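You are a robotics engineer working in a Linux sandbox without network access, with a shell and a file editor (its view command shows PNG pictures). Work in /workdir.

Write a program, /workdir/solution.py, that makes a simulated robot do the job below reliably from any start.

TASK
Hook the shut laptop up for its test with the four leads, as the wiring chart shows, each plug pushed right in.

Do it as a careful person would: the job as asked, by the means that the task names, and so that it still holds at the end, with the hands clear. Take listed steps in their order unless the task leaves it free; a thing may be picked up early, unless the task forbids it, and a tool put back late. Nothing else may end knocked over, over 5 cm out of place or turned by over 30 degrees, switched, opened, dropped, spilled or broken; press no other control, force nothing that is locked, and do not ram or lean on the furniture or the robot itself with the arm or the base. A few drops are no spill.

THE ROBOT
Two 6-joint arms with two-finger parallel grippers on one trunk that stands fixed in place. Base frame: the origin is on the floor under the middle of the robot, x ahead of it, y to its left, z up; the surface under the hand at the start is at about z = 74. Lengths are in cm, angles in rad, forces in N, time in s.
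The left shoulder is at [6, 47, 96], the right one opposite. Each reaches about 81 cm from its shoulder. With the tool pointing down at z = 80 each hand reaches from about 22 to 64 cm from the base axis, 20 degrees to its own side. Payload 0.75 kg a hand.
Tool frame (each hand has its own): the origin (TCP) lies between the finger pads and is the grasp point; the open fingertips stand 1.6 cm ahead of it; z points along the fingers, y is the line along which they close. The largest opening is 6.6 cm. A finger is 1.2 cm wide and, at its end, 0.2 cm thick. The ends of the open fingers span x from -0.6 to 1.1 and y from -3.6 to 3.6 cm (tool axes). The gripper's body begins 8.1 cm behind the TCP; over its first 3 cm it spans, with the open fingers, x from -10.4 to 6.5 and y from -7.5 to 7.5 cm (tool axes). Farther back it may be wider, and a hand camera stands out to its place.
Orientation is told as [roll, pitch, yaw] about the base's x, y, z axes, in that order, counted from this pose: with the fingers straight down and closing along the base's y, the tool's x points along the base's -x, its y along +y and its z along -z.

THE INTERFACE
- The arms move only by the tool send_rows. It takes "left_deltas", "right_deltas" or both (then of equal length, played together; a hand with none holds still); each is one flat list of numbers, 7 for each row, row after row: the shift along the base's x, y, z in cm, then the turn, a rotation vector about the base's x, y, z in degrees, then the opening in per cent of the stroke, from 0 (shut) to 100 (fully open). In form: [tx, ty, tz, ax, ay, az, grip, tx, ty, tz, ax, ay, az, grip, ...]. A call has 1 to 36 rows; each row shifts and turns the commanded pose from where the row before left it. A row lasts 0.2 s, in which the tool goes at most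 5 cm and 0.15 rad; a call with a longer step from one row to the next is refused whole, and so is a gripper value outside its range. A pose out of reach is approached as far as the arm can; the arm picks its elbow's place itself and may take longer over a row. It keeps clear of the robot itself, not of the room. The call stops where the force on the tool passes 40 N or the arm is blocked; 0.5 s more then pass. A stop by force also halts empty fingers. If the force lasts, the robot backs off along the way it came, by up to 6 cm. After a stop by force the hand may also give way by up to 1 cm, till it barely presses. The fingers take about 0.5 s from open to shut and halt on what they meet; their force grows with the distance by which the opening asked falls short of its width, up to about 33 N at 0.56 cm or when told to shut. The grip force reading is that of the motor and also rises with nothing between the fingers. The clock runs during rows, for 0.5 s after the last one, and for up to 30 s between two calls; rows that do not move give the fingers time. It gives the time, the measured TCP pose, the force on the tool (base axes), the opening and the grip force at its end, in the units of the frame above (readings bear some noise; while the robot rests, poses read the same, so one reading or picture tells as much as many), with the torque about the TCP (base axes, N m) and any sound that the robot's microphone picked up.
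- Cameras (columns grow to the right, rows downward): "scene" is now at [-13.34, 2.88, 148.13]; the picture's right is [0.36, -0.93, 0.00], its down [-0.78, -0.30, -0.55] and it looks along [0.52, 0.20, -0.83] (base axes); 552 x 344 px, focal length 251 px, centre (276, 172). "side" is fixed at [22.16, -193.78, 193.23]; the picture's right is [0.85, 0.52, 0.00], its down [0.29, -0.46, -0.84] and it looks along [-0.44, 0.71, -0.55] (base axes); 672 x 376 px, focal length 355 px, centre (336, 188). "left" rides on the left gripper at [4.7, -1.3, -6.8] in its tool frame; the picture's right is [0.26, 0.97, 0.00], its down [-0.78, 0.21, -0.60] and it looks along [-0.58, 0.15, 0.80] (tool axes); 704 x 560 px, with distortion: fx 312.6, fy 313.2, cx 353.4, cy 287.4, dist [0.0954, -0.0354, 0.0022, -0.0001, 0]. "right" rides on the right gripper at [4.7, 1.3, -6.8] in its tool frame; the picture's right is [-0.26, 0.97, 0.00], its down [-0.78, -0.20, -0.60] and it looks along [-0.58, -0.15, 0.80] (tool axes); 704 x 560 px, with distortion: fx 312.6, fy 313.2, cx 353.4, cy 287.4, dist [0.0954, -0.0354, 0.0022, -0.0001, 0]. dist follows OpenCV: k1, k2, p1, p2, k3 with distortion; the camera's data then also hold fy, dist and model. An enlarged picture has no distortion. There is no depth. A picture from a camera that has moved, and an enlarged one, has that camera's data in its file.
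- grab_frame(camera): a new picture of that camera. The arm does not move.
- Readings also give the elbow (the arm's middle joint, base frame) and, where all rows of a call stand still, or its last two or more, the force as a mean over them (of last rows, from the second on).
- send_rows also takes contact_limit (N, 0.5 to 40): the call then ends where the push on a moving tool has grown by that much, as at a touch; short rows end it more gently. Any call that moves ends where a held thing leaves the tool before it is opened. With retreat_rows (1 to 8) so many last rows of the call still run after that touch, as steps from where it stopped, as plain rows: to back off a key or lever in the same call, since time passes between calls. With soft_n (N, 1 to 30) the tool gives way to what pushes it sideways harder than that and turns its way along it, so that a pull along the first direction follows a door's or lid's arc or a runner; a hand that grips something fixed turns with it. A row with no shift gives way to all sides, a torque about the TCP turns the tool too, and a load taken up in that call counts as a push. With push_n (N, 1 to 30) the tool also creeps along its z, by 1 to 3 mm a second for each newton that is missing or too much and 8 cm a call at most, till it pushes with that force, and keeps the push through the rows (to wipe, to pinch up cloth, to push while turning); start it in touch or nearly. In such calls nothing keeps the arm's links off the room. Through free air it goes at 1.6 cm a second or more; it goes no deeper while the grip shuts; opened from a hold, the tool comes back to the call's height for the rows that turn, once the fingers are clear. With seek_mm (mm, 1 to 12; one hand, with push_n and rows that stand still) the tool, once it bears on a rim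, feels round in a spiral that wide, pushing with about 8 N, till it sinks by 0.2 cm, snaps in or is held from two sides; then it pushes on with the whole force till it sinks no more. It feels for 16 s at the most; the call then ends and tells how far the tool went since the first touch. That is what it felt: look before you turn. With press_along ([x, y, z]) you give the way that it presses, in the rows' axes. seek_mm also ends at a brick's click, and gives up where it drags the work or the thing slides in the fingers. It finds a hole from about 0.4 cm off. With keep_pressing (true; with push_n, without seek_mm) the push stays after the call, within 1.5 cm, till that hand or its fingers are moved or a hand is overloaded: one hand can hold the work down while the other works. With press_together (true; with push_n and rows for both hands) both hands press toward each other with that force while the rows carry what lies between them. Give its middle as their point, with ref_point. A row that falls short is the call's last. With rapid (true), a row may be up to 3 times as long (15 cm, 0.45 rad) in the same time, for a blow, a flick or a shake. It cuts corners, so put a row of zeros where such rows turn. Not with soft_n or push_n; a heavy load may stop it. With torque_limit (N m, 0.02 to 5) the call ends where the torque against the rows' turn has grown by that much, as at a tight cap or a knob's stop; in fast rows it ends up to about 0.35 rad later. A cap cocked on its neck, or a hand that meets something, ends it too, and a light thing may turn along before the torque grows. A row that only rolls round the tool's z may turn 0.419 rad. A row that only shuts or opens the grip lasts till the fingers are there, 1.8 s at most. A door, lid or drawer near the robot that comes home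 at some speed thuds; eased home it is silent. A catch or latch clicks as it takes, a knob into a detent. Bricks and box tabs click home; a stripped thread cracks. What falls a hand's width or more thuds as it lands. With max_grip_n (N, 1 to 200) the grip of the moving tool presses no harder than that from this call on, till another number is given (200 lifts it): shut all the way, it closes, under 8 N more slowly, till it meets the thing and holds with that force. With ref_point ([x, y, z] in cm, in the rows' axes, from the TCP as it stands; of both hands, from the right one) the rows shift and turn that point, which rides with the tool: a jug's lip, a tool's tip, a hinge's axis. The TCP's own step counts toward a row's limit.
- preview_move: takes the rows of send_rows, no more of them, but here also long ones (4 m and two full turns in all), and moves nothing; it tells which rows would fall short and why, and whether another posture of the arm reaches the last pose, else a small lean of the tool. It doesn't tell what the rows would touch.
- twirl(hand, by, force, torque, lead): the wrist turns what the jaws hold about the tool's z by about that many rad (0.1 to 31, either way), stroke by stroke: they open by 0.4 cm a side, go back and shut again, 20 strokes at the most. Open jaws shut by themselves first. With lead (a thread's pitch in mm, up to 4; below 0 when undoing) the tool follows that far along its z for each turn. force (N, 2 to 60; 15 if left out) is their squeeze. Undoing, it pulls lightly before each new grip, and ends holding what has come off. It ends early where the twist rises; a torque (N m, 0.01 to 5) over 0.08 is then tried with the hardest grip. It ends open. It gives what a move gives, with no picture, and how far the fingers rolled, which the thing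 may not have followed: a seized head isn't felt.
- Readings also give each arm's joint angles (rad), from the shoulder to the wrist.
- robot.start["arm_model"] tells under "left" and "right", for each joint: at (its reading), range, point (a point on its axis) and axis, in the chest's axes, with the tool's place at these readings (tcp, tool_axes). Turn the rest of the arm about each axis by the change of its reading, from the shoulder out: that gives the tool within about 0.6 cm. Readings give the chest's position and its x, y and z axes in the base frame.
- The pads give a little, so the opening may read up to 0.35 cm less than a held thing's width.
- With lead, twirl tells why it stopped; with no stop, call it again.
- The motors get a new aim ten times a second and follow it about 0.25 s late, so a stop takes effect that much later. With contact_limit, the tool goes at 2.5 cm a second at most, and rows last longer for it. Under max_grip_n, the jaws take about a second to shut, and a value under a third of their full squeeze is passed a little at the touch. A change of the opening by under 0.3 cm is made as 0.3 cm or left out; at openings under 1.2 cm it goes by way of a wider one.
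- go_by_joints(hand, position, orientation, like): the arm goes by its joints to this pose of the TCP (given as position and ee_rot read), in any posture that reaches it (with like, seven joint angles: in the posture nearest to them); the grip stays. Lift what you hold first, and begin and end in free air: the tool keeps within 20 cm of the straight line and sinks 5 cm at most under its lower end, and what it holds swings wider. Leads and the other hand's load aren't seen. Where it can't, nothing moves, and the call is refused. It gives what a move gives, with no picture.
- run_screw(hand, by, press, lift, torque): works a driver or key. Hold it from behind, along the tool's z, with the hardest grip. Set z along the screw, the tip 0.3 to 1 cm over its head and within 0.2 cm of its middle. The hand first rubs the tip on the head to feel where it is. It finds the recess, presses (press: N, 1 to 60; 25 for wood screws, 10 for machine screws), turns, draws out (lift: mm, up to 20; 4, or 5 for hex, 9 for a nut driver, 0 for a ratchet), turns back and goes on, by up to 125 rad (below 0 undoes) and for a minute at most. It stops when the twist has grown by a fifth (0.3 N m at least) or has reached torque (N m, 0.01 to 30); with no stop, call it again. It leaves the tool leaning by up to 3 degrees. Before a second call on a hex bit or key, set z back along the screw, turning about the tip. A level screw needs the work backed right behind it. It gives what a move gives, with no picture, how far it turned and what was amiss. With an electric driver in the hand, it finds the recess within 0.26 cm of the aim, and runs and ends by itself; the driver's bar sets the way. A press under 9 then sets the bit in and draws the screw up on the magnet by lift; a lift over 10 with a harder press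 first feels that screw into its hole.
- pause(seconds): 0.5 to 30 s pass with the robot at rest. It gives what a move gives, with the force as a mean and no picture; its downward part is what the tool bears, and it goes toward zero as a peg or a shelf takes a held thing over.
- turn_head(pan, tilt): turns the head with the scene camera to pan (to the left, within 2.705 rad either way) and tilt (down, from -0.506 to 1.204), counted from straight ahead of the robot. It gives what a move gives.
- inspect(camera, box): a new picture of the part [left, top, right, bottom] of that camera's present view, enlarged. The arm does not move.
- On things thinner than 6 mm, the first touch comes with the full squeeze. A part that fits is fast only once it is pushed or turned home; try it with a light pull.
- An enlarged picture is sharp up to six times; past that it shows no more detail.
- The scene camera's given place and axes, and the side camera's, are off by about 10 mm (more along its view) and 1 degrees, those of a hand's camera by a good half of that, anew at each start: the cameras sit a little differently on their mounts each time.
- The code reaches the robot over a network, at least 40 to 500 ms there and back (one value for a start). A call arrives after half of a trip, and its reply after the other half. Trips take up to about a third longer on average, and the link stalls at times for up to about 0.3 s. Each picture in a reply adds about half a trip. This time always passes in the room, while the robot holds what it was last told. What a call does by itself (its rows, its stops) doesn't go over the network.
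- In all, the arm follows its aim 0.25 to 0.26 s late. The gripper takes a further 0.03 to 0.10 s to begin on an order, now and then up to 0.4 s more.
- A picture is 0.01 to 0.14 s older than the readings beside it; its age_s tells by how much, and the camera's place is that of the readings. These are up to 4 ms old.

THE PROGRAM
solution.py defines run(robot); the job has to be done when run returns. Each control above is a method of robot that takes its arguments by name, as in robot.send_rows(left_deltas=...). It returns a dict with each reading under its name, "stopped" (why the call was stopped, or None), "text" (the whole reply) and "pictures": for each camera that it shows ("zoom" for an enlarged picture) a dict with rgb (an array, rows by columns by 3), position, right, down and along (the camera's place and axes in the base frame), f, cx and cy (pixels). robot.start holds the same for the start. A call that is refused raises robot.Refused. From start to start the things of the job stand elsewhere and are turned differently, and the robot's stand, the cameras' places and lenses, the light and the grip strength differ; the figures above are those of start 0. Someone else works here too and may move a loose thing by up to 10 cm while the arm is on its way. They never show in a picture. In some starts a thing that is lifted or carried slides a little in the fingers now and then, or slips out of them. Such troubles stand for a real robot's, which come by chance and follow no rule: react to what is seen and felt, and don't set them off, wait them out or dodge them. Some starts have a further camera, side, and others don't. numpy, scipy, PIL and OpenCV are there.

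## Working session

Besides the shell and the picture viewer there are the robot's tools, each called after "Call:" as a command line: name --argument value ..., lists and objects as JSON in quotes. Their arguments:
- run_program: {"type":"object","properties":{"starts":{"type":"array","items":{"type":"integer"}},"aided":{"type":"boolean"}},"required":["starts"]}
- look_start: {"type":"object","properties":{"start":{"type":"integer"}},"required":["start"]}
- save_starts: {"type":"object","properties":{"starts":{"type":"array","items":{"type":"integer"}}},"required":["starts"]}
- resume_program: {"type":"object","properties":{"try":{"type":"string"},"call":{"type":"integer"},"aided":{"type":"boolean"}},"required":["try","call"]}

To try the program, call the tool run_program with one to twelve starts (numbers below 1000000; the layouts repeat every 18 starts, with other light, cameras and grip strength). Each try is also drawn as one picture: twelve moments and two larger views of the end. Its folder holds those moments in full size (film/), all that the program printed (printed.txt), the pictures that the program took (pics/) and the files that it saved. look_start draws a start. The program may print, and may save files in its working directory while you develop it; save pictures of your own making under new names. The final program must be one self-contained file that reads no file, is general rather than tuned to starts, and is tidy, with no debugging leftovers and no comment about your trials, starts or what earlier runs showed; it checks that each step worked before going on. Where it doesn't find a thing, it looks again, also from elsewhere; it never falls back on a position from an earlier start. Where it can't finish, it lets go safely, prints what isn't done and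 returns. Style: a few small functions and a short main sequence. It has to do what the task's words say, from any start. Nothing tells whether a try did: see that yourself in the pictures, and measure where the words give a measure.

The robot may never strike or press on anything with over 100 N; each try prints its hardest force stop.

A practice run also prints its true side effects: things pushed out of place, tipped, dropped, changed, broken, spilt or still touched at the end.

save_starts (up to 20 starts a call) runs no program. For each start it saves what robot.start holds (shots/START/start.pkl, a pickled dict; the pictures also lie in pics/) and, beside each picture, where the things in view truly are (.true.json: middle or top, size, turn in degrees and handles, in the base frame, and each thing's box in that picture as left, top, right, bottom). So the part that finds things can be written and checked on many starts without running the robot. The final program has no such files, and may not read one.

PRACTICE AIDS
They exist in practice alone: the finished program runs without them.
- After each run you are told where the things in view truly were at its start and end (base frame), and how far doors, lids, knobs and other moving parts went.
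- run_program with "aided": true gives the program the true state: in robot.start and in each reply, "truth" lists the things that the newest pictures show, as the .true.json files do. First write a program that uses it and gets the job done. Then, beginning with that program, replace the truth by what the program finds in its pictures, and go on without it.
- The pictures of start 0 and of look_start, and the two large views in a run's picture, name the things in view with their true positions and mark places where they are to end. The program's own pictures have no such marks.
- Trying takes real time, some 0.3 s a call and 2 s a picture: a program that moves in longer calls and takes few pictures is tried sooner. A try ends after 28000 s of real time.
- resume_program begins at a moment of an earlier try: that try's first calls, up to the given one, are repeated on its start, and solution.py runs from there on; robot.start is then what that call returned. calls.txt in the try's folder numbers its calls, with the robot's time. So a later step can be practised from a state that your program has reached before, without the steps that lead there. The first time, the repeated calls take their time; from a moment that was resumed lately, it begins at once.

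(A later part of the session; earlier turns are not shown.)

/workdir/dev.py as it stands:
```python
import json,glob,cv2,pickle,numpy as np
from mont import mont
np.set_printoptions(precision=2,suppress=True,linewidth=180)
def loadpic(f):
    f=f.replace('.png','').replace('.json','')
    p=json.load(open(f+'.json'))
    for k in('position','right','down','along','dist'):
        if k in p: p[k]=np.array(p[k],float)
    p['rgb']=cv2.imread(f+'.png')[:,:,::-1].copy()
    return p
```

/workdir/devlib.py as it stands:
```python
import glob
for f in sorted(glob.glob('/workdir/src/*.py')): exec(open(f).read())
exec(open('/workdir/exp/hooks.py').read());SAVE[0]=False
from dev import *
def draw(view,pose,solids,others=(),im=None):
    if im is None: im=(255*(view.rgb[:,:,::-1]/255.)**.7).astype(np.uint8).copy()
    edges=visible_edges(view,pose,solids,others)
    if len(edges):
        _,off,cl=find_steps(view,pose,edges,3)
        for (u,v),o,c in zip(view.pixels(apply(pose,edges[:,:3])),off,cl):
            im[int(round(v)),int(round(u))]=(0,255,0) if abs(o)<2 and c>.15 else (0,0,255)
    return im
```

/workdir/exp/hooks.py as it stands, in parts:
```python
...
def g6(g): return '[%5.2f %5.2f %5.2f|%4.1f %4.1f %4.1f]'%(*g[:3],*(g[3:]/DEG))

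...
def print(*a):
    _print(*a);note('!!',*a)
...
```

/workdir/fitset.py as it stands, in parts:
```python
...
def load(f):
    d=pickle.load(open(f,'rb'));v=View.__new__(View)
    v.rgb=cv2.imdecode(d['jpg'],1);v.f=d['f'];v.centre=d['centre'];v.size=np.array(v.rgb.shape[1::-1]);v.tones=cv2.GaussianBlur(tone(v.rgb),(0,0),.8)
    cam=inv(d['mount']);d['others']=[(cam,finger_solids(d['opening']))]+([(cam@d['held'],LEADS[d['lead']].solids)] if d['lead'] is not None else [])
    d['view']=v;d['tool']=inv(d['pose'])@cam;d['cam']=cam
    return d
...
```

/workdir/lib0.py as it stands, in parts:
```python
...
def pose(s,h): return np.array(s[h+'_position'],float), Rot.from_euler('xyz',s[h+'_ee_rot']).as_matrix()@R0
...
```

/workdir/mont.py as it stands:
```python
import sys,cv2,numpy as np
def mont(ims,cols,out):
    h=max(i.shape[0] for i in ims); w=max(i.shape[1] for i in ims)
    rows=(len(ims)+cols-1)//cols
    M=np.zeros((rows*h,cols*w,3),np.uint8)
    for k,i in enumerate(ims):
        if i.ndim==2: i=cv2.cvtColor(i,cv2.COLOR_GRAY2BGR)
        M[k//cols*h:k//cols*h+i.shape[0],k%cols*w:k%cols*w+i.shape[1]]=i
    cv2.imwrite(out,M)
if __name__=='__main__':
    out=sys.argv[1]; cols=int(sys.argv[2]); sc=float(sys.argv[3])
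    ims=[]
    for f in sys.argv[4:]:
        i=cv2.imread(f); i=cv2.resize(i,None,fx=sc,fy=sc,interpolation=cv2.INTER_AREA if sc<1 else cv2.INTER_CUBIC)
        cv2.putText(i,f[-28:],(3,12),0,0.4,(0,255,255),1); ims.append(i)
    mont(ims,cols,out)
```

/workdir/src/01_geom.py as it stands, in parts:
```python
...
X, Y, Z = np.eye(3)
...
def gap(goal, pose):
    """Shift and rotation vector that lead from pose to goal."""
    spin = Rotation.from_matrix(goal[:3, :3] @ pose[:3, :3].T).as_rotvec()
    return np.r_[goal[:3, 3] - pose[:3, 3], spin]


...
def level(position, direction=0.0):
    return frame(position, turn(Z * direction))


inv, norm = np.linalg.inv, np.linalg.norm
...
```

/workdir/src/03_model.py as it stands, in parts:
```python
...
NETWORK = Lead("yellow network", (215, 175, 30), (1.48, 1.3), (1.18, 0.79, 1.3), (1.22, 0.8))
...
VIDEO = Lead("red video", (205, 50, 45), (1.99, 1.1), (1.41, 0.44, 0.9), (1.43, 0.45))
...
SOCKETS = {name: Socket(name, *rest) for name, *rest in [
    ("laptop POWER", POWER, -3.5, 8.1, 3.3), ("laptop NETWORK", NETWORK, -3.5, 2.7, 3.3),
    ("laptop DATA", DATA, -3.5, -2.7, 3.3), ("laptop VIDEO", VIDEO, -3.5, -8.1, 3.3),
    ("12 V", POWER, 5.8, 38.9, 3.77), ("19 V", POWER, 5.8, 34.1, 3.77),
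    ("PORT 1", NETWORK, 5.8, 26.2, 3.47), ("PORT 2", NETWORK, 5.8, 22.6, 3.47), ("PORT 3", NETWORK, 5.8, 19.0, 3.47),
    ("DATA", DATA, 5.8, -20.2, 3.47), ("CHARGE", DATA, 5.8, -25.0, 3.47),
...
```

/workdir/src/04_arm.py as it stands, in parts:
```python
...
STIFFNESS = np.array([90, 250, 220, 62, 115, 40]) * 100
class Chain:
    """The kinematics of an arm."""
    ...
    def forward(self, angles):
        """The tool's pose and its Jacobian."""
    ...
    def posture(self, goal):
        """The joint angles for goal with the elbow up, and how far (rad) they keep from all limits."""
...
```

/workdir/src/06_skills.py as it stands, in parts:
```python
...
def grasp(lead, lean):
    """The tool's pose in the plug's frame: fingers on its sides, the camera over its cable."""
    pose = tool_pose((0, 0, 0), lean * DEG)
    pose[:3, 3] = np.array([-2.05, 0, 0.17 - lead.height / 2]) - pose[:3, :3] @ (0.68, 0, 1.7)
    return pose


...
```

```bash
cd /workdir && awk '/== laptop POWER/{p=1} p' runs/016_start11/log.txt | cut -c1-130 | head -150
```

```text
[47] == laptop POWER
[50] socket laptop POWER 0.12 [ 0.73 -0.00 -0.00|-0.0 -0.1 -0.0]
[57] loose [([-14.0, 15.0, 0.6], -89)]
[57] way left 0.25 17.999999999999986
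[65] pick [ 0.07 -0.11 -0.02| 0.0  0.2 -0.3]
[67] held 1.18 [ 0.07  0.02 -0.03|-0.3 -0.3  0.0]
[71] line [ 1.89  0.21 -0.05|-0.2  0.3  0.1]
[73] line [ 0.84 -0.06  0.03| 0.1 -0.2 -0.0]
[75] line [ 0.29  0.16 -0.07| 0.3  0.4  0.1]
[77] line [ 0.37  0.04 -0.06| 0.1  0.2 -0.0]
[79] push 0 [ 0.89  0.30 -0.33| 0.5  0.0  0.1] [-3.38, 4.52, 0.61] {}
[81] push 3 [ 0.87  0.31 -0.33| 0.2 -0.4  0.2] [-6.51, 3.95, 0.08] {}
[83] push 8 [ 0.85  0.37 -0.30|-0.0 -0.5  0.3] [-14.55, 5.93, 3.82] {}
[85] push 14 [ 0.85  0.38 -0.30| 0.0 -0.5  0.1] [-20.45, 6.98, 3.76] {}
[89] line [ 1.71  0.18 -0.09| 0.1 -0.0  0.1]
[91] line [ 0.95 -0.10  0.16|-0.1 -0.3 -0.2]
[93] line [ 0.27  0.02 -0.20| 0.2  0.3  0.0]
[95] line [ 0.37 -0.04  0.02|-0.3 -0.1 -0.0]
[97] push 0 [ 0.86  0.01  0.07|-0.2 -0.3 -0.1] [-3.1, 4.62, 0.32] {}
[99] push 3 [ 0.69  0.02  0.05|-0.3 -0.2 -0.1] [-6.6, 5.73, 1.08] {}
[101] push 8 [ 0.46  0.01  0.05|-0.5 -0.4  0.3] [-12.8, 7.77, 2.67] {}
[103] push 14 [ 0.38  0.01  0.05|-0.3 -0.3  0.2] [-14.32, 2.31, -0.57] {}
[105] push 20 [-0.07  0.01  0.03| 0.2 -0.0  0.0] [-17.86, 1.45, -3.86] {'heard': 'snap'}
[107] released [-0.06  0.03  0.02| 0.2 -0.1  0.2]
[107] == IN 2
[110] socket IN 2 0.33 [ 0.02  0.01 -0.01|-0.0 -0.6 -0.5]
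[117] loose [([-8.7, -15.0, 0.5], 89), ([-14.0, -14.9, 0.5], 89)]
[117] way right 0.25 17.999999999999986
[125] pick [-0.00  0.12 -0.02| 0.2  0.0  0.3]
[127] held 1.89 [ 0.01 -0.03  0.01| 0.1 -0.7  0.3]
[128]    locate 0.98 sd 0.52 jump [ 0.20  0.20 -0.11| 0.6  0.3  0.1]
[129]    plug match 0.69
[131] line [ 2.03 -0.06  0.12|-0.4 -0.2 -0.5]
[133] line [ 0.91 -0.04  0.06| 0.1 -0.2 -0.0]
[135] line [ 0.46 -0.04  0.02| 0.0 -0.4  0.1]
[137] push 0 [ 0.84 -0.16  0.13|-0.0 -0.4 -0.1] [-3.85, 0.12, 1.24] {}
[139] push 3 [ 0.83 -0.14  0.25| 0.1 -0.9 -0.1] [-11.05, 0.85, 3.28] {}
[141] push 8 [ 0.81 -0.13  0.32| 0.0 -1.3 -0.0] [-21.77, 0.0, 6.46] {}
[143] push 14 [ 0.82 -0.13  0.33| 0.3 -0.5 -0.2] [-28.87, 0.09, 8.38] {}
[147] line [ 1.82  0.03 -0.03|-0.0  0.0  0.1]
[149] line [ 0.88 -0.04 -0.15| 0.1  0.7 -0.2]
[151] line [ 0.45 -0.03  0.11| 0.3 -0.5 -0.1]
[153] line [ 0.40  0.06 -0.01| 0.0 -0.2  0.0]
[155] push 0 [ 0.75  0.04  0.03|-0.0 -0.1  0.1] [-5.46, -0.21, 2.97] {}
[157] push 3 [ 0.61  0.04  0.02| 0.1 -0.2  0.1] [-10.98, -0.55, 5.67] {}
[159] push 8 [ 0.38  0.03  0.01|-0.1 -0.5 -0.0] [-18.15, 0.0, 5.66] {}
[161] push 14 [-0.05  0.02 -0.00| 0.3 -0.3  0.1] [-17.33, -0.56, 1.72] {'heard': 'snap'}
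[163] released [-0.02  0.00 -0.03| 0.4 -0.7  0.1]
[163] == laptop VIDEO
[166] socket laptop VIDEO 0.24 [ 0.86 -0.00  0.00| 0.0  0.2 -0.2]
[171] loose [([-14.1, -14.9, 0.5], 91)]
[171] way right 0.25 17.999999999999986
[179] pick [ 0.01  0.04 -0.09| 0.1  0.1 -0.3]
[181] held 1.89 [-0.00 -0.03 -0.04| 0.2 -0.4 -0.3]
[185] line [ 1.76  0.18  0.16| 0.1  0.1 -0.1]
[187] line [ 0.92  0.02  0.04| 0.1 -0.4  0.1]
[189] line [ 0.40 -0.10  0.02| 0.0 -0.2 -0.0]
[191] line [ 0.37 -0.01  0.01| 0.1 -0.1  0.0]
[193] push 0 [ 0.86 -0.13  0.00| 0.0  0.0 -0.1] [-5.56, -3.69, 3.94] {}
[195] push 3 [ 0.84 -0.13  0.01| 0.4 -0.4 -0.2] [-11.07, -6.26, 6.53] {}
[197] push 8 [ 0.83 -0.11  0.01| 0.5 -0.5 -0.4] [-17.36, -7.11, 8.56] {}
[199] push 14 [-0.03 -0.00 -0.01| 0.1  0.4  0.0] [-15.88, -3.52, 2.77] {'heard': 'snap'}
[201] released [-0.03 -0.01 -0.01| 0.0  0.2  0.0]
[201] == PORT 2
[204] socket PORT 2 0.30 [-0.06  0.02  0.00|-0.0  0.2 -0.2]
[211] loose [([-4.3, 18.5, 0.6], -87), ([0.7, 18.5, 0.6], -88)]
[211] way left 0.25 17.999999999999986
[223] pick [ 0.00 -0.16  0.02|-0.0 -0.0 -0.1]
[225] held 1.41 [ 0.11 -0.01  0.01|-0.0 -0.3 -0.3]
[229] line [ 1.80  0.14  0.04|-0.0 -0.4 -0.1]
[231] line [ 1.00 -0.07  0.04|-0.2 -0.1  0.1]
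[233] line [ 0.41 -0.04  0.08| 0.1 -0.3  0.0]
[235] push 0 [ 1.10  0.01  0.09|-0.2  2.4 -0.4] [-3.74, 2.24, 0.33] {}
[237] push 3 [ 0.61  0.02  0.03|-0.2  0.5 -0.3] [-9.42, 4.74, 3.99] {}
[239] push 8 [ 0.19  0.01  0.00|-0.1 -0.3 -0.2] [-15.24, 5.91, 4.89] {}
[241] push 14 [-0.01 -0.00 -0.01|-0.0  0.2  0.2] [-15.85, 2.61, 1.91] {'heard': 'snap'}
[243] released [ 0.03  0.02 -0.03| 0.3 -0.2  0.4]
[243] == laptop NETWORK
[246] socket laptop NETWORK 0.30 [ 0.00 -0.01  0.00| 0.0  0.0  0.2]
[251] loose [([-4.3, 18.5, 0.6], -86)]
[251] way left 0.19 23.99999999999997
[259] pick [ 0.02 -0.06 -0.08|-0.1  0.0 -0.0]
[261]    plug match 0.68
[261] held 1.41 [ 0.04  0.03 -0.02|-0.1 -0.1 -0.2]
[265] line [ 1.94 -0.01 -0.07| 0.1  0.2  0.2]
[267] line [ 0.96 -0.06  0.19|-0.0  0.1  0.1]
[269] line [ 0.44 -0.12  0.14|-0.2 -0.1  0.0]
[271] line [ 0.53 -0.23  0.58|-0.5 -0.3 -0.1]
[273] line [ 0.36  0.06 -0.06| 0.2  0.1  0.0]
[275] push 0 [ 1.24 -0.24  0.31|-0.2 -0.6 -0.1] [-2.97, 5.51, 0.87] {}
[277] push 3 [ 0.88 -0.01  0.07|-0.4  1.8  0.1] [-5.82, 4.21, 0.86] {}
[279] push 8 [ 0.55 -0.00  0.02|-0.7  0.6  0.0] [-14.46, 10.72, 5.2] {}
[281] push 14 [ 0.20 -0.00 -0.01|-0.6  0.2  0.4] [-16.86, 6.65, 3.81] {}
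[283] push 20 [-0.03  0.00 -0.01|-0.1  0.1  0.3] [-16.98, 0.24, 0.23] {}
[283] !! the left arm was stopped: stopped in row 5 (left hand): the arm was blocked; the commanded pose is now the measured one
[284]    locate 0.47 sd 0.23 jump [ 0.05 -0.02  0.06|-0.2 -0.1  0.1]
[285]    plug match 0.53
[286]    plug match 0.55
[288]    locate 0.28 sd 0.23 jump [-0.10  0.09 -0.07| 0.3  0.0  0.0]
[288] !! the left camera does not show the bench
[288] !! the left arm was stopped: stopped in row 3 (left hand): the force on the tool passed its limit at 40 N (the readings are 
[288] == laptop NETWORK
[291] socket laptop NETWORK 0.10 [ 0.44 -0.00  0.00|-0.0  0.1  0.2]
[295] loose [([-2.8, 5.8, 0.7], -11)]
[295] way left 0.06 29.99999999999999
[296]    locate 0.49 sd 0.23 jump [-0.02  0.07 -0.02| 0.1 -0.0  0.1]
[297]    plug match 0.14
[298]    plug match 0.11
[299]    plug match 0.56
[299] !! the yellow network plug is not where it was expected
[299] == laptop NETWORK
[302] socket laptop NETWORK 0.10 [ 0.43 -0.00  0.00|-0.0  0.0  0.1]
[306] loose [([-2.8, 5.8, 0.7], -11)]
[306] way left 0.06 29.99999999999999
[307]    locate 0.40 sd 0.23 jump [-0.02  0.03  0.00|-0.0 -0.0 -0.0]
[307] !! the left camera does not show the bench
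[307] == laptop NETWORK
[310] socket laptop NETWORK 0.11 [ 0.94  0.00  0.00|-0.0  0.2  0.1]
[314] loose [([-2.8, 5.8, 0.7], -10)]
[314] way left 0.07 29.99999999999999
[315]    locate 0.42 sd 0.23 jump [-0.04  0.00  0.00| 0.0 -0.0 -0.0]
[315] !! the left camera does not show the bench
[315] == laptop NETWORK
[318] socket laptop NETWORK 0.15 [ 0.74 -0.00 -0.00|-0.0 -0.1  0.2]
[322] loose [([-2.7, 5.4, 0.7], -9)]
[322] way left 0.05 29.99999999999999
[323]    locate 0.56 sd 0.23 jump [-0.11 -0.06  0.12|-0.1  0.2 -0.0]
[324]    plug match 0.40
[325]    plug match 0.38
[326]    plug match 0.35
[326] !! the yellow network plug is not where it was expected
[326] == laptop NETWORK
[329] socket laptop NETWORK 0.19 [-0.15 -0.01 -0.00|-0.0 -0.2  0.2]
[333] loose [([-2.5, 4.7, 0.7], -8)]
[333] way left 0.02 29.99999999999999
[334]    locate 0.56 sd 0.23 jump [ 0.02 -0.01  0.02|-0.0  0.0 -0.1]
[335]    plug match 0.46
[336]    plug match 0.48
[337]    plug match 0.50
[337] !! the yellow network plug is not where it was expected
[337] == DATA
[340] socket DATA 0.20 [ 0.10  0.01 -0.00| 0.0 -0.0 -0.3]
[347] loose [([0.4, -18.4, 0.5], 91), ([-4.6, -18.4, 0.5], 91)]
[347] way right 0.25 17.999999999999986
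[355] pick [-0.00  0.04  0.01|-0.1  0.1 -0.1]
[357] held 1.59 [-0.02 -0.02  0.03| 0.2  0.2 -0.2]
[361] line [ 1.57 -0.18 -0.27|-0.1  0.3  0.1]
[363] line [ 0.93 -0.03  0.01| 0.1 -0.1  0.0]
[365] line [ 0.42 -0.03  0.02| 0.0  0.0 -0.2]
[367] push 0 [ 0.79 -0.09  0.04| 0.1 -0.1 -0.2] [-5.77, -2.05, 2.81] {'stops so far': '2, the hardest at 40 N'}
```

```bash
cd /workdir && awk '/== laptop VIDEO/{p=1} p' runs/016_start0/log.txt | cut -c1-130 | head -70
```

```text
[133] == laptop VIDEO
[136] socket laptop VIDEO 0.23 [ 0.79  0.00 -0.00| 0.0 -0.2  0.0]
[141] loose [([-13.8, -15.0, 0.6], 91)]
[141] way right 0.25 17.999999999999986
[149] pick [ 0.03 -0.11 -0.03| 0.2  0.2 -0.1]
[151] held 1.88 [-0.12 -0.02  0.04| 0.3 -0.5 -0.1]
[155] line [ 1.85 -0.05  0.03|-0.2  0.1  0.3]
[157] line [ 0.90  0.07 -0.02| 0.1 -0.1 -0.1]
[159] line [ 0.48  0.13  0.05| 0.2  0.3  0.1]
[161] line [ 0.48  0.02  0.07| 0.1  0.2 -0.3]
[163] push 0 [ 0.90  0.02  0.00| 0.0  1.0 -0.2] [-3.05, -4.58, 0.9] {}
[165] push 3 [ 0.80 -0.07 -0.01|-0.0 -0.2 -0.1] [-7.6, -6.66, 3.16] {}
[167] push 8 [ 0.67 -0.02 -0.02| 0.5 -0.4 -0.6] [-13.46, -6.98, 4.28] {}
[169] push 14 [ 0.63 -0.02 -0.03| 0.3 -0.1 -0.3] [-17.73, -6.13, 5.64] {}
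[171] push 20 [ 0.46  0.00 -0.04| 0.5 -0.0 -0.5] [-23.42, -9.17, 3.37] {}
[171] !! the right arm was stopped: stopped in row 4 (right hand): the arm was blocked; the commanded pose is now the measured one
[175] line [ 1.66  0.20  0.24| 0.2 -0.2  0.3]
[177] line [ 1.03  0.20  0.22| 0.3 -0.4 -0.1]
[179] line [ 0.44 -0.04 -0.01|-0.0  0.0 -0.0]
[181] push 0 [ 0.90 -0.08 -0.03| 0.1 -0.2 -0.1] [-3.41, -5.28, 1.0] {'stops so far': 1}
[183] push 3 [ 0.85 -0.12 -0.02| 0.2 -0.2 -0.2] [-7.94, -7.6, 3.15] {'stops so far': 1}
[185] push 8 [ 0.83 -0.11 -0.01| 0.7 -0.3 -0.6] [-16.4, -10.53, 4.94] {'stops so far': 1}
[187] push 14 [ 0.83 -0.11 -0.01| 0.8 -0.4 -0.4] [-20.32, -9.0, 5.6] {'stops so far': 1}
[191] line [ 1.79 -0.03 -0.08|-0.2 -0.1  0.1]
[193] line [ 0.80 -0.00 -0.03|-0.2  0.0  0.2]
[195] line [ 0.39  0.11  0.06| 0.2 -0.1  0.1]
[197] line [ 0.41  0.04  0.04| 0.0  0.1  0.3]
[199] push 0 [ 0.85 -0.07 -0.01| 0.3 -0.1 -0.2] [-3.53, -5.03, 1.49] {'stops so far': 1}
[201] push 3 [ 0.84 -0.11 -0.01| 0.5 -0.2 -0.4] [-8.91, -7.98, 3.21] {'stops so far': 1}
[203] push 8 [ 0.83 -0.11 -0.01| 0.6 -0.3 -0.5] [-16.63, -11.67, 6.07] {'stops so far': 1}
[205] push 14 [ 0.82 -0.09 -0.01| 0.9 -0.4 -0.7] [-22.22, -12.66, 5.36] {'stops so far': 1}
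[215] !! the plug does not go into laptop VIDEO
[215] == laptop VIDEO
[218] socket laptop VIDEO 0.22 [ 0.77 -0.00 -0.00| 0.0 -0.2 -0.0]
[223] loose [([-9.0, -8.3, 0.5], 6)]
[223] way left 0.25 17.999999999999986
[231] pick [-0.00 -0.05 -0.10| 0.3  0.0 -0.0]
[233] held 1.88 [-0.05  0.02 -0.06| 0.2 -0.3 -0.0]
[237] line [ 1.70  0.28 -0.28| 0.5  0.3  0.2]
[239] line [ 0.91 -0.00 -0.07| 0.3 -0.3  0.0]
[241] line [ 0.40 -0.01 -0.14| 0.1 -0.1 -0.1]
[243] line [ 0.39  0.13 -0.09| 0.2  0.1  0.2]
[245] line [ 0.42  0.01  0.05| 0.0 -0.1  0.2]
[247] push 0 [ 0.80 -0.05  0.06| 0.0  1.6 -0.3] [-2.88, 3.29, 1.3] {'stops so far': 1}
[249] push 3 [ 0.73  0.02  0.01|-0.4  0.0 -0.3] [-6.35, 4.23, 2.22] {'stops so far': 1}
[251] push 8 [ 0.67  0.03 -0.01|-0.4 -0.1  0.3] [-13.68, 7.81, 4.58] {'stops so far': 1}
[253] push 14 [ 0.61  0.02 -0.01|-0.4 -0.1  0.3] [-19.17, 7.73, 5.08] {'stops so far': 1}
[255] push 20 [ 0.44  0.02 -0.02|-0.2 -0.1  0.1] [-22.9, 6.73, 4.07] {'stops so far': 1}
[255] !! the left arm was stopped: stopped in row 5 (left hand): the arm was blocked; the commanded pose is now the measured one
[257]    plug match 0.22
[258]    plug match 0.46
[265] !! the left arm was stopped: stopped in row 3 (left hand): the force on the tool passed its limit at 40 N (the readings are 
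[265] == laptop VIDEO
[268] socket laptop VIDEO 0.21 [ 0.35 -0.00 -0.00|-0.0 -0.1  0.2]
[273] loose [([-8.8, -7.8, 0.6], 5)]
[273] way left 0.25 17.999999999999986
[280]    locate 0.77 sd 0.23 jump [ 0.59  0.04 -0.36| 0.5 -0.6  0.1]
[281]    plug match 0.59
[284]    plug match 0.63
[284] pick [-0.05 -0.06  0.09|-0.3 -0.1 -0.2]
[286]    plug match 0.36
[287]    plug match 0.41
[288] held 1.88 [ 0.05 -0.10 -0.02| 0.5 -0.6  1.0]
[290]    plug match 0.51
[291]    plug match 0.60
[293]    plug match 0.64
[293] line [ 1.70  0.07  0.14|-0.1  0.4  0.7]
[295]    plug match 0.65
[295] line [ 0.90 -0.03  0.09| 0.0 -0.1 -0.2]
[297]    plug match 0.63
```

```bash
cd /workdir && grep -E "^\[(26[3-9]|27[0-3]|7[1-7])\]" runs/016_start11/steps.txt | sed 's/\. / /g; s/  */ /g' | cut -c1-170; cat runs/015_start5/printed.txt | cut -c1-140 | head -14; cat > t15.py <<'E'
from devlib import *
C={0:(40.8,10),5:(45.4,-4.7),11:(45.8,-5)}
for st,side,n,lean,F,res in [(11,'left','laptop NETWORK',24,26,'blocked'),(11,'left','laptop NETWORK',24,20,'ok'),(0,'right','laptop VIDEO',18,26,'blocked'),(0,'right','laptop VIDEO',18,20,'ok'),(0,'left','laptop VIDEO',18,26,'blocked'),(5,'left','19 V',18,31,'ok'),(5,'right','IN 2',18,26,'ok'),(5,'right','laptop NETWORK',18,26,'ok'),(11,'right','laptop VIDEO',18,31,'ok'),(11,'right','laptop VIDEO',18,35,'blocked')]:
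    start=pickle.load(open(f'shots/{st}/start.pkl','rb'));ch=Chain(start,side);s=SOCKETS[n]
    g=level((*C[st],74.8))@s.pose@grasp(s.lead,lean);q,_=ch.posture(g);p,J=ch.forward(q);dq=F*X@J[:3]/STIFFNESS
    d=gap(ch.forward(q+dq)[0],p);print(st,side,n,F,res,(dq*1000).round(),g6(d),'%.2f'%norm(d[:3]))
E
python3 t15.py
```

```text
[71] left miss [-0.04 -0.02 -0.03| 0.1 0.0 -0.1] want [-23 9 -21 14 1 -31.] err [-1 -1 1 -0 -1 2.] sag [ 0 7 -32 5 16 -2.] band [ 5 12 8 0 0 1.]
[73] left miss [-0.01 -0.07 0.10|-0.0 -0.3 0.1] want [ -6 10 -18 -2 6 -9.] err [-3 1 1 7 -1 -7.] sag [ 1 7 -32 5 16 -3.] band [ 5 12 8 0 0 1.]
[73] left miss [-0.09 -0.07 0.10|-0.2 -0.1 0.2] want [ 3 -1 -1 -7 1 8.] err [-3 3 -2 2 1 -8.] sag [ 2 7 -33 1 17 1.] band [ 5 12 8 0 0 1.]
[73] left miss [ 0.04 -0.09 -0.00|-0.4 -0.1 0.2] want [ 3 -2 2 -2 -0 8.] err [ 0 0 -2 0 7 -6.] sag [ 3 -1 -32 0 16 4.] band [ 5 12 8 1 0 2.]
[73] left miss [-0.06 0.15 -0.05| 0.3 0.2 0.2] want [-0 -0 1 0 -7 6.] err [ 0 0 -1 -2 -6 -1.] sag [ 3 -2 -31 0 13 7.] band [ 5 12 8 1 0 2.]
[73] left miss [-0.03 0.11 -0.02| 0.2 0.1 0.1] want [-0 -1 2 2 6 1.] err [ 0 1 -2 0 -4 -1.] sag [ 3 -2 -31 1 16 7.] band [ 5 12 8 1 0 2.]
[75] left miss [ 0.01 0.05 -0.01| 0.1 0.1 -0.1] want [-1 -0 0 4 6 -3.] err [ 1 0 -0 -2 -1 3.] sag [ 3 -2 -30 1 17 7.] band [ 5 12 8 1 1 2.]
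[263] left miss [ 0.10 -0.02 -0.07| 0.1 -0.0 0.1] want [-22 69 -48 6 12 6.] err [ 1 -6 8 1 -5 0.] sag [ 4 -0 -29 10 17 0.] band [ 5 14 8 1 0 3.]
[265] left miss [ 0.05 -0.08 0.11|-0.1 -0.1 0.0] want [-19 23 -44 13 16 -29.] err [-0 -0 4 1 -2 -1.] sag [ 3 4 -34 9 21 -0.] band [ 5 14 8 1 1 3.]
[265] left miss [ 0.00 0.04 -0.17| 0.0 -0.2 -0.1] want [ 0 1 -5 -3 3 2.] err [-0 -1 -5 5 6 -4.] sag [ 3 4 -37 8 22 0.] band [ 5 14 8 1 1 3.]
[265] left miss [-0.01 -0.08 0.08| 0.0 0.0 -0.3] want [ 0 1 5 -5 -6 5.] err [-0 0 3 -2 -1 6.] sag [ 3 4 -34 6 19 5.] band [ 5 14 8 1 1 2.]
[265] left miss [-0.14 0.22 -0.46| 0.2 0.1 -0.1] want [ 0 -0 -3 2 1 -7.] err [ -0 0 -16 3 11 -4.] sag [ 3 4 -35 6 20 2.] band [ 5 14 8 0 1 2.]
[265] left miss [ 0.03 -0.09 0.16|-0.1 -0.1 0.1] want [ 1 -0 16 -4 -10 5.] err [-1 0 5 1 -4 -1.] sag [ 3 4 -23 5 15 3.] band [ 5 14 8 0 0 1.]
[267] left miss [ 0.07 -0.19 0.27|-0.1 0.0 -0.2] want [ -9 10 -27 8 11 -18.] err [ 0 -1 13 -5 -7 9.] sag [ 3 4 -26 5 17 4.] band [ 5 14 7 0 0 1.]
[267] left miss [ 0.14 -0.04 0.35|-0.1 -0.3 0.0] want [ -0 2 -13 5 7 -9.] err [ 0 3 4 4 -4 -0.] sag [ 3 5 -32 7 20 0.] band [ 5 14 8 1 1 2.]
[267] left miss [-0.08 0.28 -0.32| 0.2 0.0 -0.0] want [-0 -4 -4 -5 4 1.] err [ 0 4 -18 5 10 -6.] sag [ 3 3 -33 6 21 0.] band [ 5 14 8 1 1 2.]
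[267] left miss [ 0.01 -0.13 0.22|-0.4 0.0 -0.1] want [-0 -3 18 -6 -9 7.] err [ 0 3 1 -3 2 2.] sag [ 3 1 -17 3 17 3.] band [ 5 15 8 1 1 2.]
[267] left miss [ 0.08 -0.15 0.24|-0.4 -0.1 0.0] want [-0 -3 -1 4 -2 -4.] err [ 0 2 3 -0 2 -1.] sag [ 3 -0 -18 5 16 2.] band [ 5 15 8 1 1 2.]
[269] left miss [-0.17 0.38 -0.53| 0.7 0.3 -0.3] want [-0 -2 -3 -1 -2 1.] err [ 0 0 -18 2 6 2.] sag [ 3 -1 -35 5 15 3.] band [ 5 15 8 1 1 2.]
[269] left miss [ 0.13 -0.13 0.36|-0.1 -0.3 0.1] want [ 0 -0 18 -3 -5 -1.] err [-0 0 11 2 -9 1.] sag [ 3 -1 -19 4 12 1.] band [ 5 15 7 1 1 1.]
[269] left miss [ 0.02 -0.12 0.06|-0.2 0.1 0.1] want [ -0 -0 -11 -1 8 -2.] err [ 0 -2 6 -3 -1 -1.] sag [ 3 -1 -25 3 16 1.] band [ 5 15 6 1 0 1.]
[269] left miss [ 0.11 -0.15 0.56|-0.4 -0.3 0.1] want [-0 2 -6 3 1 1.] err [ 0 7 4 1 -3 -1.] sag [ 3 12 -28 5 16 1.] band [ 5 15 7 1 1 1.]
[269] left miss [ 0.12 -0.18 0.55|-0.5 -0.3 -0.0] want [-0 -7 -4 -1 3 1.] err [ 0 7 4 1 -1 0.] sag [ 3 9 -29 4 18 1.] band [ 5 14 7 1 0 1.]
[271] left miss [-0.05 0.09 0.12| 0.1 0.1 -0.1] want [-0 -5 -7 -1 2 -4.] err [ 0 5 -5 -3 -1 4.] sag [ 3 6 -30 4 18 1.] band [ 5 15 7 1 1 1.]
[271] left miss [ 0.05 -0.14 0.48|-0.3 -0.0 0.1] want [-0 -5 5 2 1 -3.] err [ 0 5 7 -4 -6 3.] sag [ 3 4 -28 5 19 -1.] band [ 5 15 7 1 1 1.]
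[271] left miss [ 0.11 -0.07 0.22|-0.2 -0.3 -0.2] want [-0 -5 -7 5 6 -4.] err [ 0 3 -0 4 3 1.] sag [ 3 2 -31 8 22 -2.] band [ 5 15 6 1 0 2.]
[271] left miss [-0.04 0.13 -0.03| 0.3 0.2 0.2] want [-0 -3 0 -5 -3 -0.] err [ 0 0 -0 -2 -6 0.] sag [ 3 1 -31 6 20 -3.] band [ 5 15 6 0 0 2.]
[271] left miss [-0.04 0.05 -0.01| 0.1 0.1 0.1] want [-0 -0 0 2 7 -0.] err [ 0 0 -0 -2 -3 0.] sag [ 3 1 -31 7 23 -3.] band [ 5 15 6 0 0 2.]
0 [0. 0. 0. 0. 0. 0.] [-2.  0.  2.  0.  0.  0.] [ 0.02  0.04  0.09  0.02  0.04  0.09 -0.03 -0.07  0.15] [0.02 0.04 0.02]
1 [ 0. -2.  2.  0.  2.  0.] [0. 0. 0. 0. 0. 0.] [-0.03  0.02  0.2   0.01 -0.05  0.17  0.01 -0.05  0.17] [-0.02  0.05 -0.01]
2 [-2.  0.  0.  1. -3.  0.] [0. 1. 0. 0. 0. 0.] [ 0.02  0.12 -0.01 -0.07  0.12 -0.02 -0.07  0.11  0.04] [0.   0.02 0.01]
4 [0. 0. 2. 0. 0. 0.] [ 0. -2.  0. -2.  0.  0.] [ 0.08  0.02  0.12  0.11 -0.03  0.19  0.07 -0.03  0.07] [0.02 0.01 0.05]
5 [ 0.  0. -1.  0.  0. -2.] [0. 0. 0. 0. 0. 0.] [-0.04 -0.2   0.12 -0.06 -0.18  0.09 -0.06 -0.18  0.09] [-0.04 -0.03  0.05]
6 [ 0.  0. -2.  1.  0.  0.] [ 0. -2.  0.  0.  0.  0.] [-0.07 -0.09 -0.03 -0.09 -0.03 -0.09 -0.1  -0.02 -0.2 ] [-0.01 -0.   -0.  ]
9 [0. 0. 0. 0. 0. 0.] [ 0. -2.  0.  0.  0.  0.] [ 0.06 -0.04  0.08  0.06 -0.04  0.08  0.05 -0.03 -0.03] [ 0.   -0.03  0.04]
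10 [ 0.  0.  0. -2.  0. -6.] [ 0.  2. -1.  0.  0.  0.] [-0.04 -0.01  0.   -0.07 -0.03 -0.01 -0.07 -0.01  0.07] [-0.03 -0.   -0.04]
11 [0. 0. 0. 0. 0. 0.] [ 0.  0.  2. -1.  0.  0.] [ 0.01  0.06 -0.03  0.01  0.06 -0.03  0.03  0.01  0.03] [-0.01 -0.   -0.  ]
12 [0. 0. 1. 4. 0. 0.] [0. 0. 0. 0. 0. 0.] [ 0.06 -0.07  0.08  0.14 -0.07  0.13  0.14 -0.07  0.13] [-0.03 -0.03 -0.02]
13 [ 0.  0. -2.  0.  0.  0.] [-2.  0.  0.  0.  0.  0.] [ 0.11 -0.09  0.66  0.07 -0.04  0.6  -0.01 -0.11  0.6 ] [0.06 0.02 0.05]
14 [0. 0. 0. 0. 0. 0.] [ 2. -2. -2.  0.  0.  0.] [-0.   -0.16  0.43 -0.   -0.16  0.43  0.04 -0.03  0.26] [-0.02 -0.01  0.01]
15 [ 0. -2.  1.  0.  0.  0.] [0. 0. 0. 0. 0. 0.] [-0.06 -0.05  0.22 -0.06 -0.06  0.14 -0.06 -0.06  0.14] [-0.02 -0.01  0.04]
16 [ 0. -1.  2.  0.  0.  0.] [0. 0. 0. 0. 0. 0.] [0.02 0.06 0.06 0.05 0.01 0.07 0.05 0.01 0.07] [-0.    0.03 -0.02]
11 left laptop NETWORK 26 blocked [-142.   -8.  -16.  -63.  -12.   -0.] [ 7.97  5.09  1.48| 0.0 -3.8  6.6] 9.57
11 left laptop NETWORK 20 ok [-110.   -6.  -12.  -48.   -9.   -0.] [ 6.20  3.80  1.13|-0.0 -2.9  5.1] 7.35
0 right laptop VIDEO 26 blocked [-141.   -7.  -16.  -66.  -12.    0.] [ 7.99 -4.34  1.30| 0.1 -3.9 -6.4] 9.18
0 right laptop VIDEO 20 ok [-109.   -6.  -12.  -51.   -9.    0.] [ 6.20 -3.22  0.99| 0.1 -3.0 -4.9] 7.05
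0 left laptop VIDEO 26 blocked [-130.   -8.  -19.  -61.  -12.   -0.] [ 6.96  3.73  1.30|-0.3 -3.6  5.5] 8.00
5 left 19 V 31 ok [-61. -18. -51. -29. -41.  -0.] [ 3.82  1.61  2.63|-1.7 -6.0  1.9] 4.91
5 right IN 2 26 ok [-10. -17. -49.  -5. -42.  -0.] [ 3.04 -0.16  2.42| 0.5 -6.2 -0.2] 3.89
5 right laptop NETWORK 26 ok [-130.   -9.  -20.  -61.  -16.   -0.] [ 7.00 -4.36  1.49| 0.3 -3.9 -5.6] 8.38
11 right laptop VIDEO 31 ok [-117.  -13.  -35.  -56.  -21.   -0.] [ 5.58 -3.18  1.89| 1.3 -4.2 -4.3] 6.69
11 right laptop VIDEO 35 blocked [-132.  -15.  -39.  -63.  -24.   -0.] [ 6.27 -3.65  2.15| 1.4 -4.8 -4.9] 7.57
```

```bash
cd /workdir && for r in 016_start0 014_start0; do echo $r; grep -E "==|push|released" runs/$r/log.txt | awk '/==/{printf "\n%s %s: ",$3,$4;next} /released/{printf " REL";next} {s=$0; sub(/.*push /,"",s); split(s,a,"["); split(a[2],b," "); printf " %s:%s%s",a[1]+0,b[1],($0~/snap/?"*":"")}' | cut -c1-170; echo; done; cd runs/016_start0; python3 ../../mont.py /workdir/v/a.jpg 3 0.75 t157_plug.jpg t161_plug.jpg t167_plug.jpg t171_plug.jpg t170_locate.jpg t255_plug.jpg
```

```text
016_start0

19 V:  0:0.82 3:0.54 8:0.08 14:-0.11* REL
laptop POWER:  0:0.88 3:0.63 8:0.47 14:0.40 20:0.31 26:-0.14* REL
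IN 2:  0:0.81 3:0.67 8:0.48 14:0.15 20:-0.04 26:-0.04 REL
laptop VIDEO:  0:0.90 3:0.80 8:0.67 14:0.63 20:0.46 0:0.90 3:0.85 8:0.83 14:0.83 0:0.85 3:0.84 8:0.83 14:0.82
laptop VIDEO:  0:0.80 3:0.73 8:0.67 14:0.61 20:0.44
laptop VIDEO:  0:1.41 3:1.21 8:0.68 14:0.67 20:0.62 0:0.67 3:0.29 8:0.24 14:0.20 20:0.10 26:-0.58
laptop VIDEO:  0:0.61 3:0.14 8:0.12 14:0.21 20:0.20 0:0.52 3:-0.03 8:-0.02 14:-0.02 20:-0.04
laptop VIDEO:  0:0.59 3:-0.01 8:-0.00 14:-0.00 20:-0.01
laptop VIDEO:  0:0.79 3:-0.01 8:0.06 14:0.19 20:0.20 0:0.60 3:0.35 8:-0.15 14:-0.16 20:-0.17
PORT 2:  0:1.03 3:0.53 8:0.16 14:-0.07* REL
laptop NETWORK:  0:1.04 3:0.70 8:0.70 14:0.68 20:0.67 26:0.67 0:1.05 3:0.25 8:0.17 14:0.19 20:0.20 26:0.17 30:-0.48 33:-0.63 REL
DATA :  0:0.83 3:0.72 8:0.56 14:0.39 20:-0.08* REL
laptop DATA:  0:0.64 3:0.30 8:0.31 14:0.31 20:0.31 0:0.78 3:0.45 8:0.45 14:0.45 20:0.45 0:0.65 3:0.47 8:0.48 14:0.48 20:0.48
laptop DATA: 
laptop DATA: 
laptop DATA: 
laptop DATA: 
laptop DATA: 

014_start0

19 V:  0:0.79 3:0.49 8:0.03 14:-0.19* REL
laptop POWER:  0:0.81 3:0.64 8:0.43 14:0.31 20:0.28 26:-0.17* 31:-0.16 REL
IN 2:  0:0.84 3:0.69 8:0.42 14:0.18 20:-0.04 26:-0.04 REL
laptop VIDEO:  0:0.88 3:0.77 8:0.68 14:0.61 20:0.44
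laptop VIDEO:  0:0.85 3:0.80 8:0.76 14:0.42 20:0.38
laptop VIDEO: 
laptop VIDEO: 
laptop VIDEO: 
laptop VIDEO: 
PORT 2:  0:1.06 3:0.58 8:0.14 14:-0.05 REL
laptop NETWORK: 
laptop NETWORK: 
laptop NETWORK: 
laptop NETWORK: 
laptop NETWORK: 
laptop NETWORK: 
DATA : 
DATA :  0:0.79 3:0.71 8:0.69 14:0.37 20:-0.13* 26:-0.13 REL
laptop DATA:  0:1.28 3:1.34 8:0.67 14:0.65 20:0.67
laptop DATA:  0:0.76 3:0.76 8:0.75 14:0.73 0:0.72 3:0.72 8:0.70 14:0.71 0:0.76 3:0.72 8:0.70 14:0.72
laptop DATA:  0:0.67 3:0.56 8:0.51 14:0.52 20:0.53 26:-0.13
laptop DATA:  0:0.79 3:0.14 8:0.14
laptop DATA:  0:0.57 3:0.25 8:0.27 14:0.25 20:0.22 26:0.20
laptop DATA: 
```

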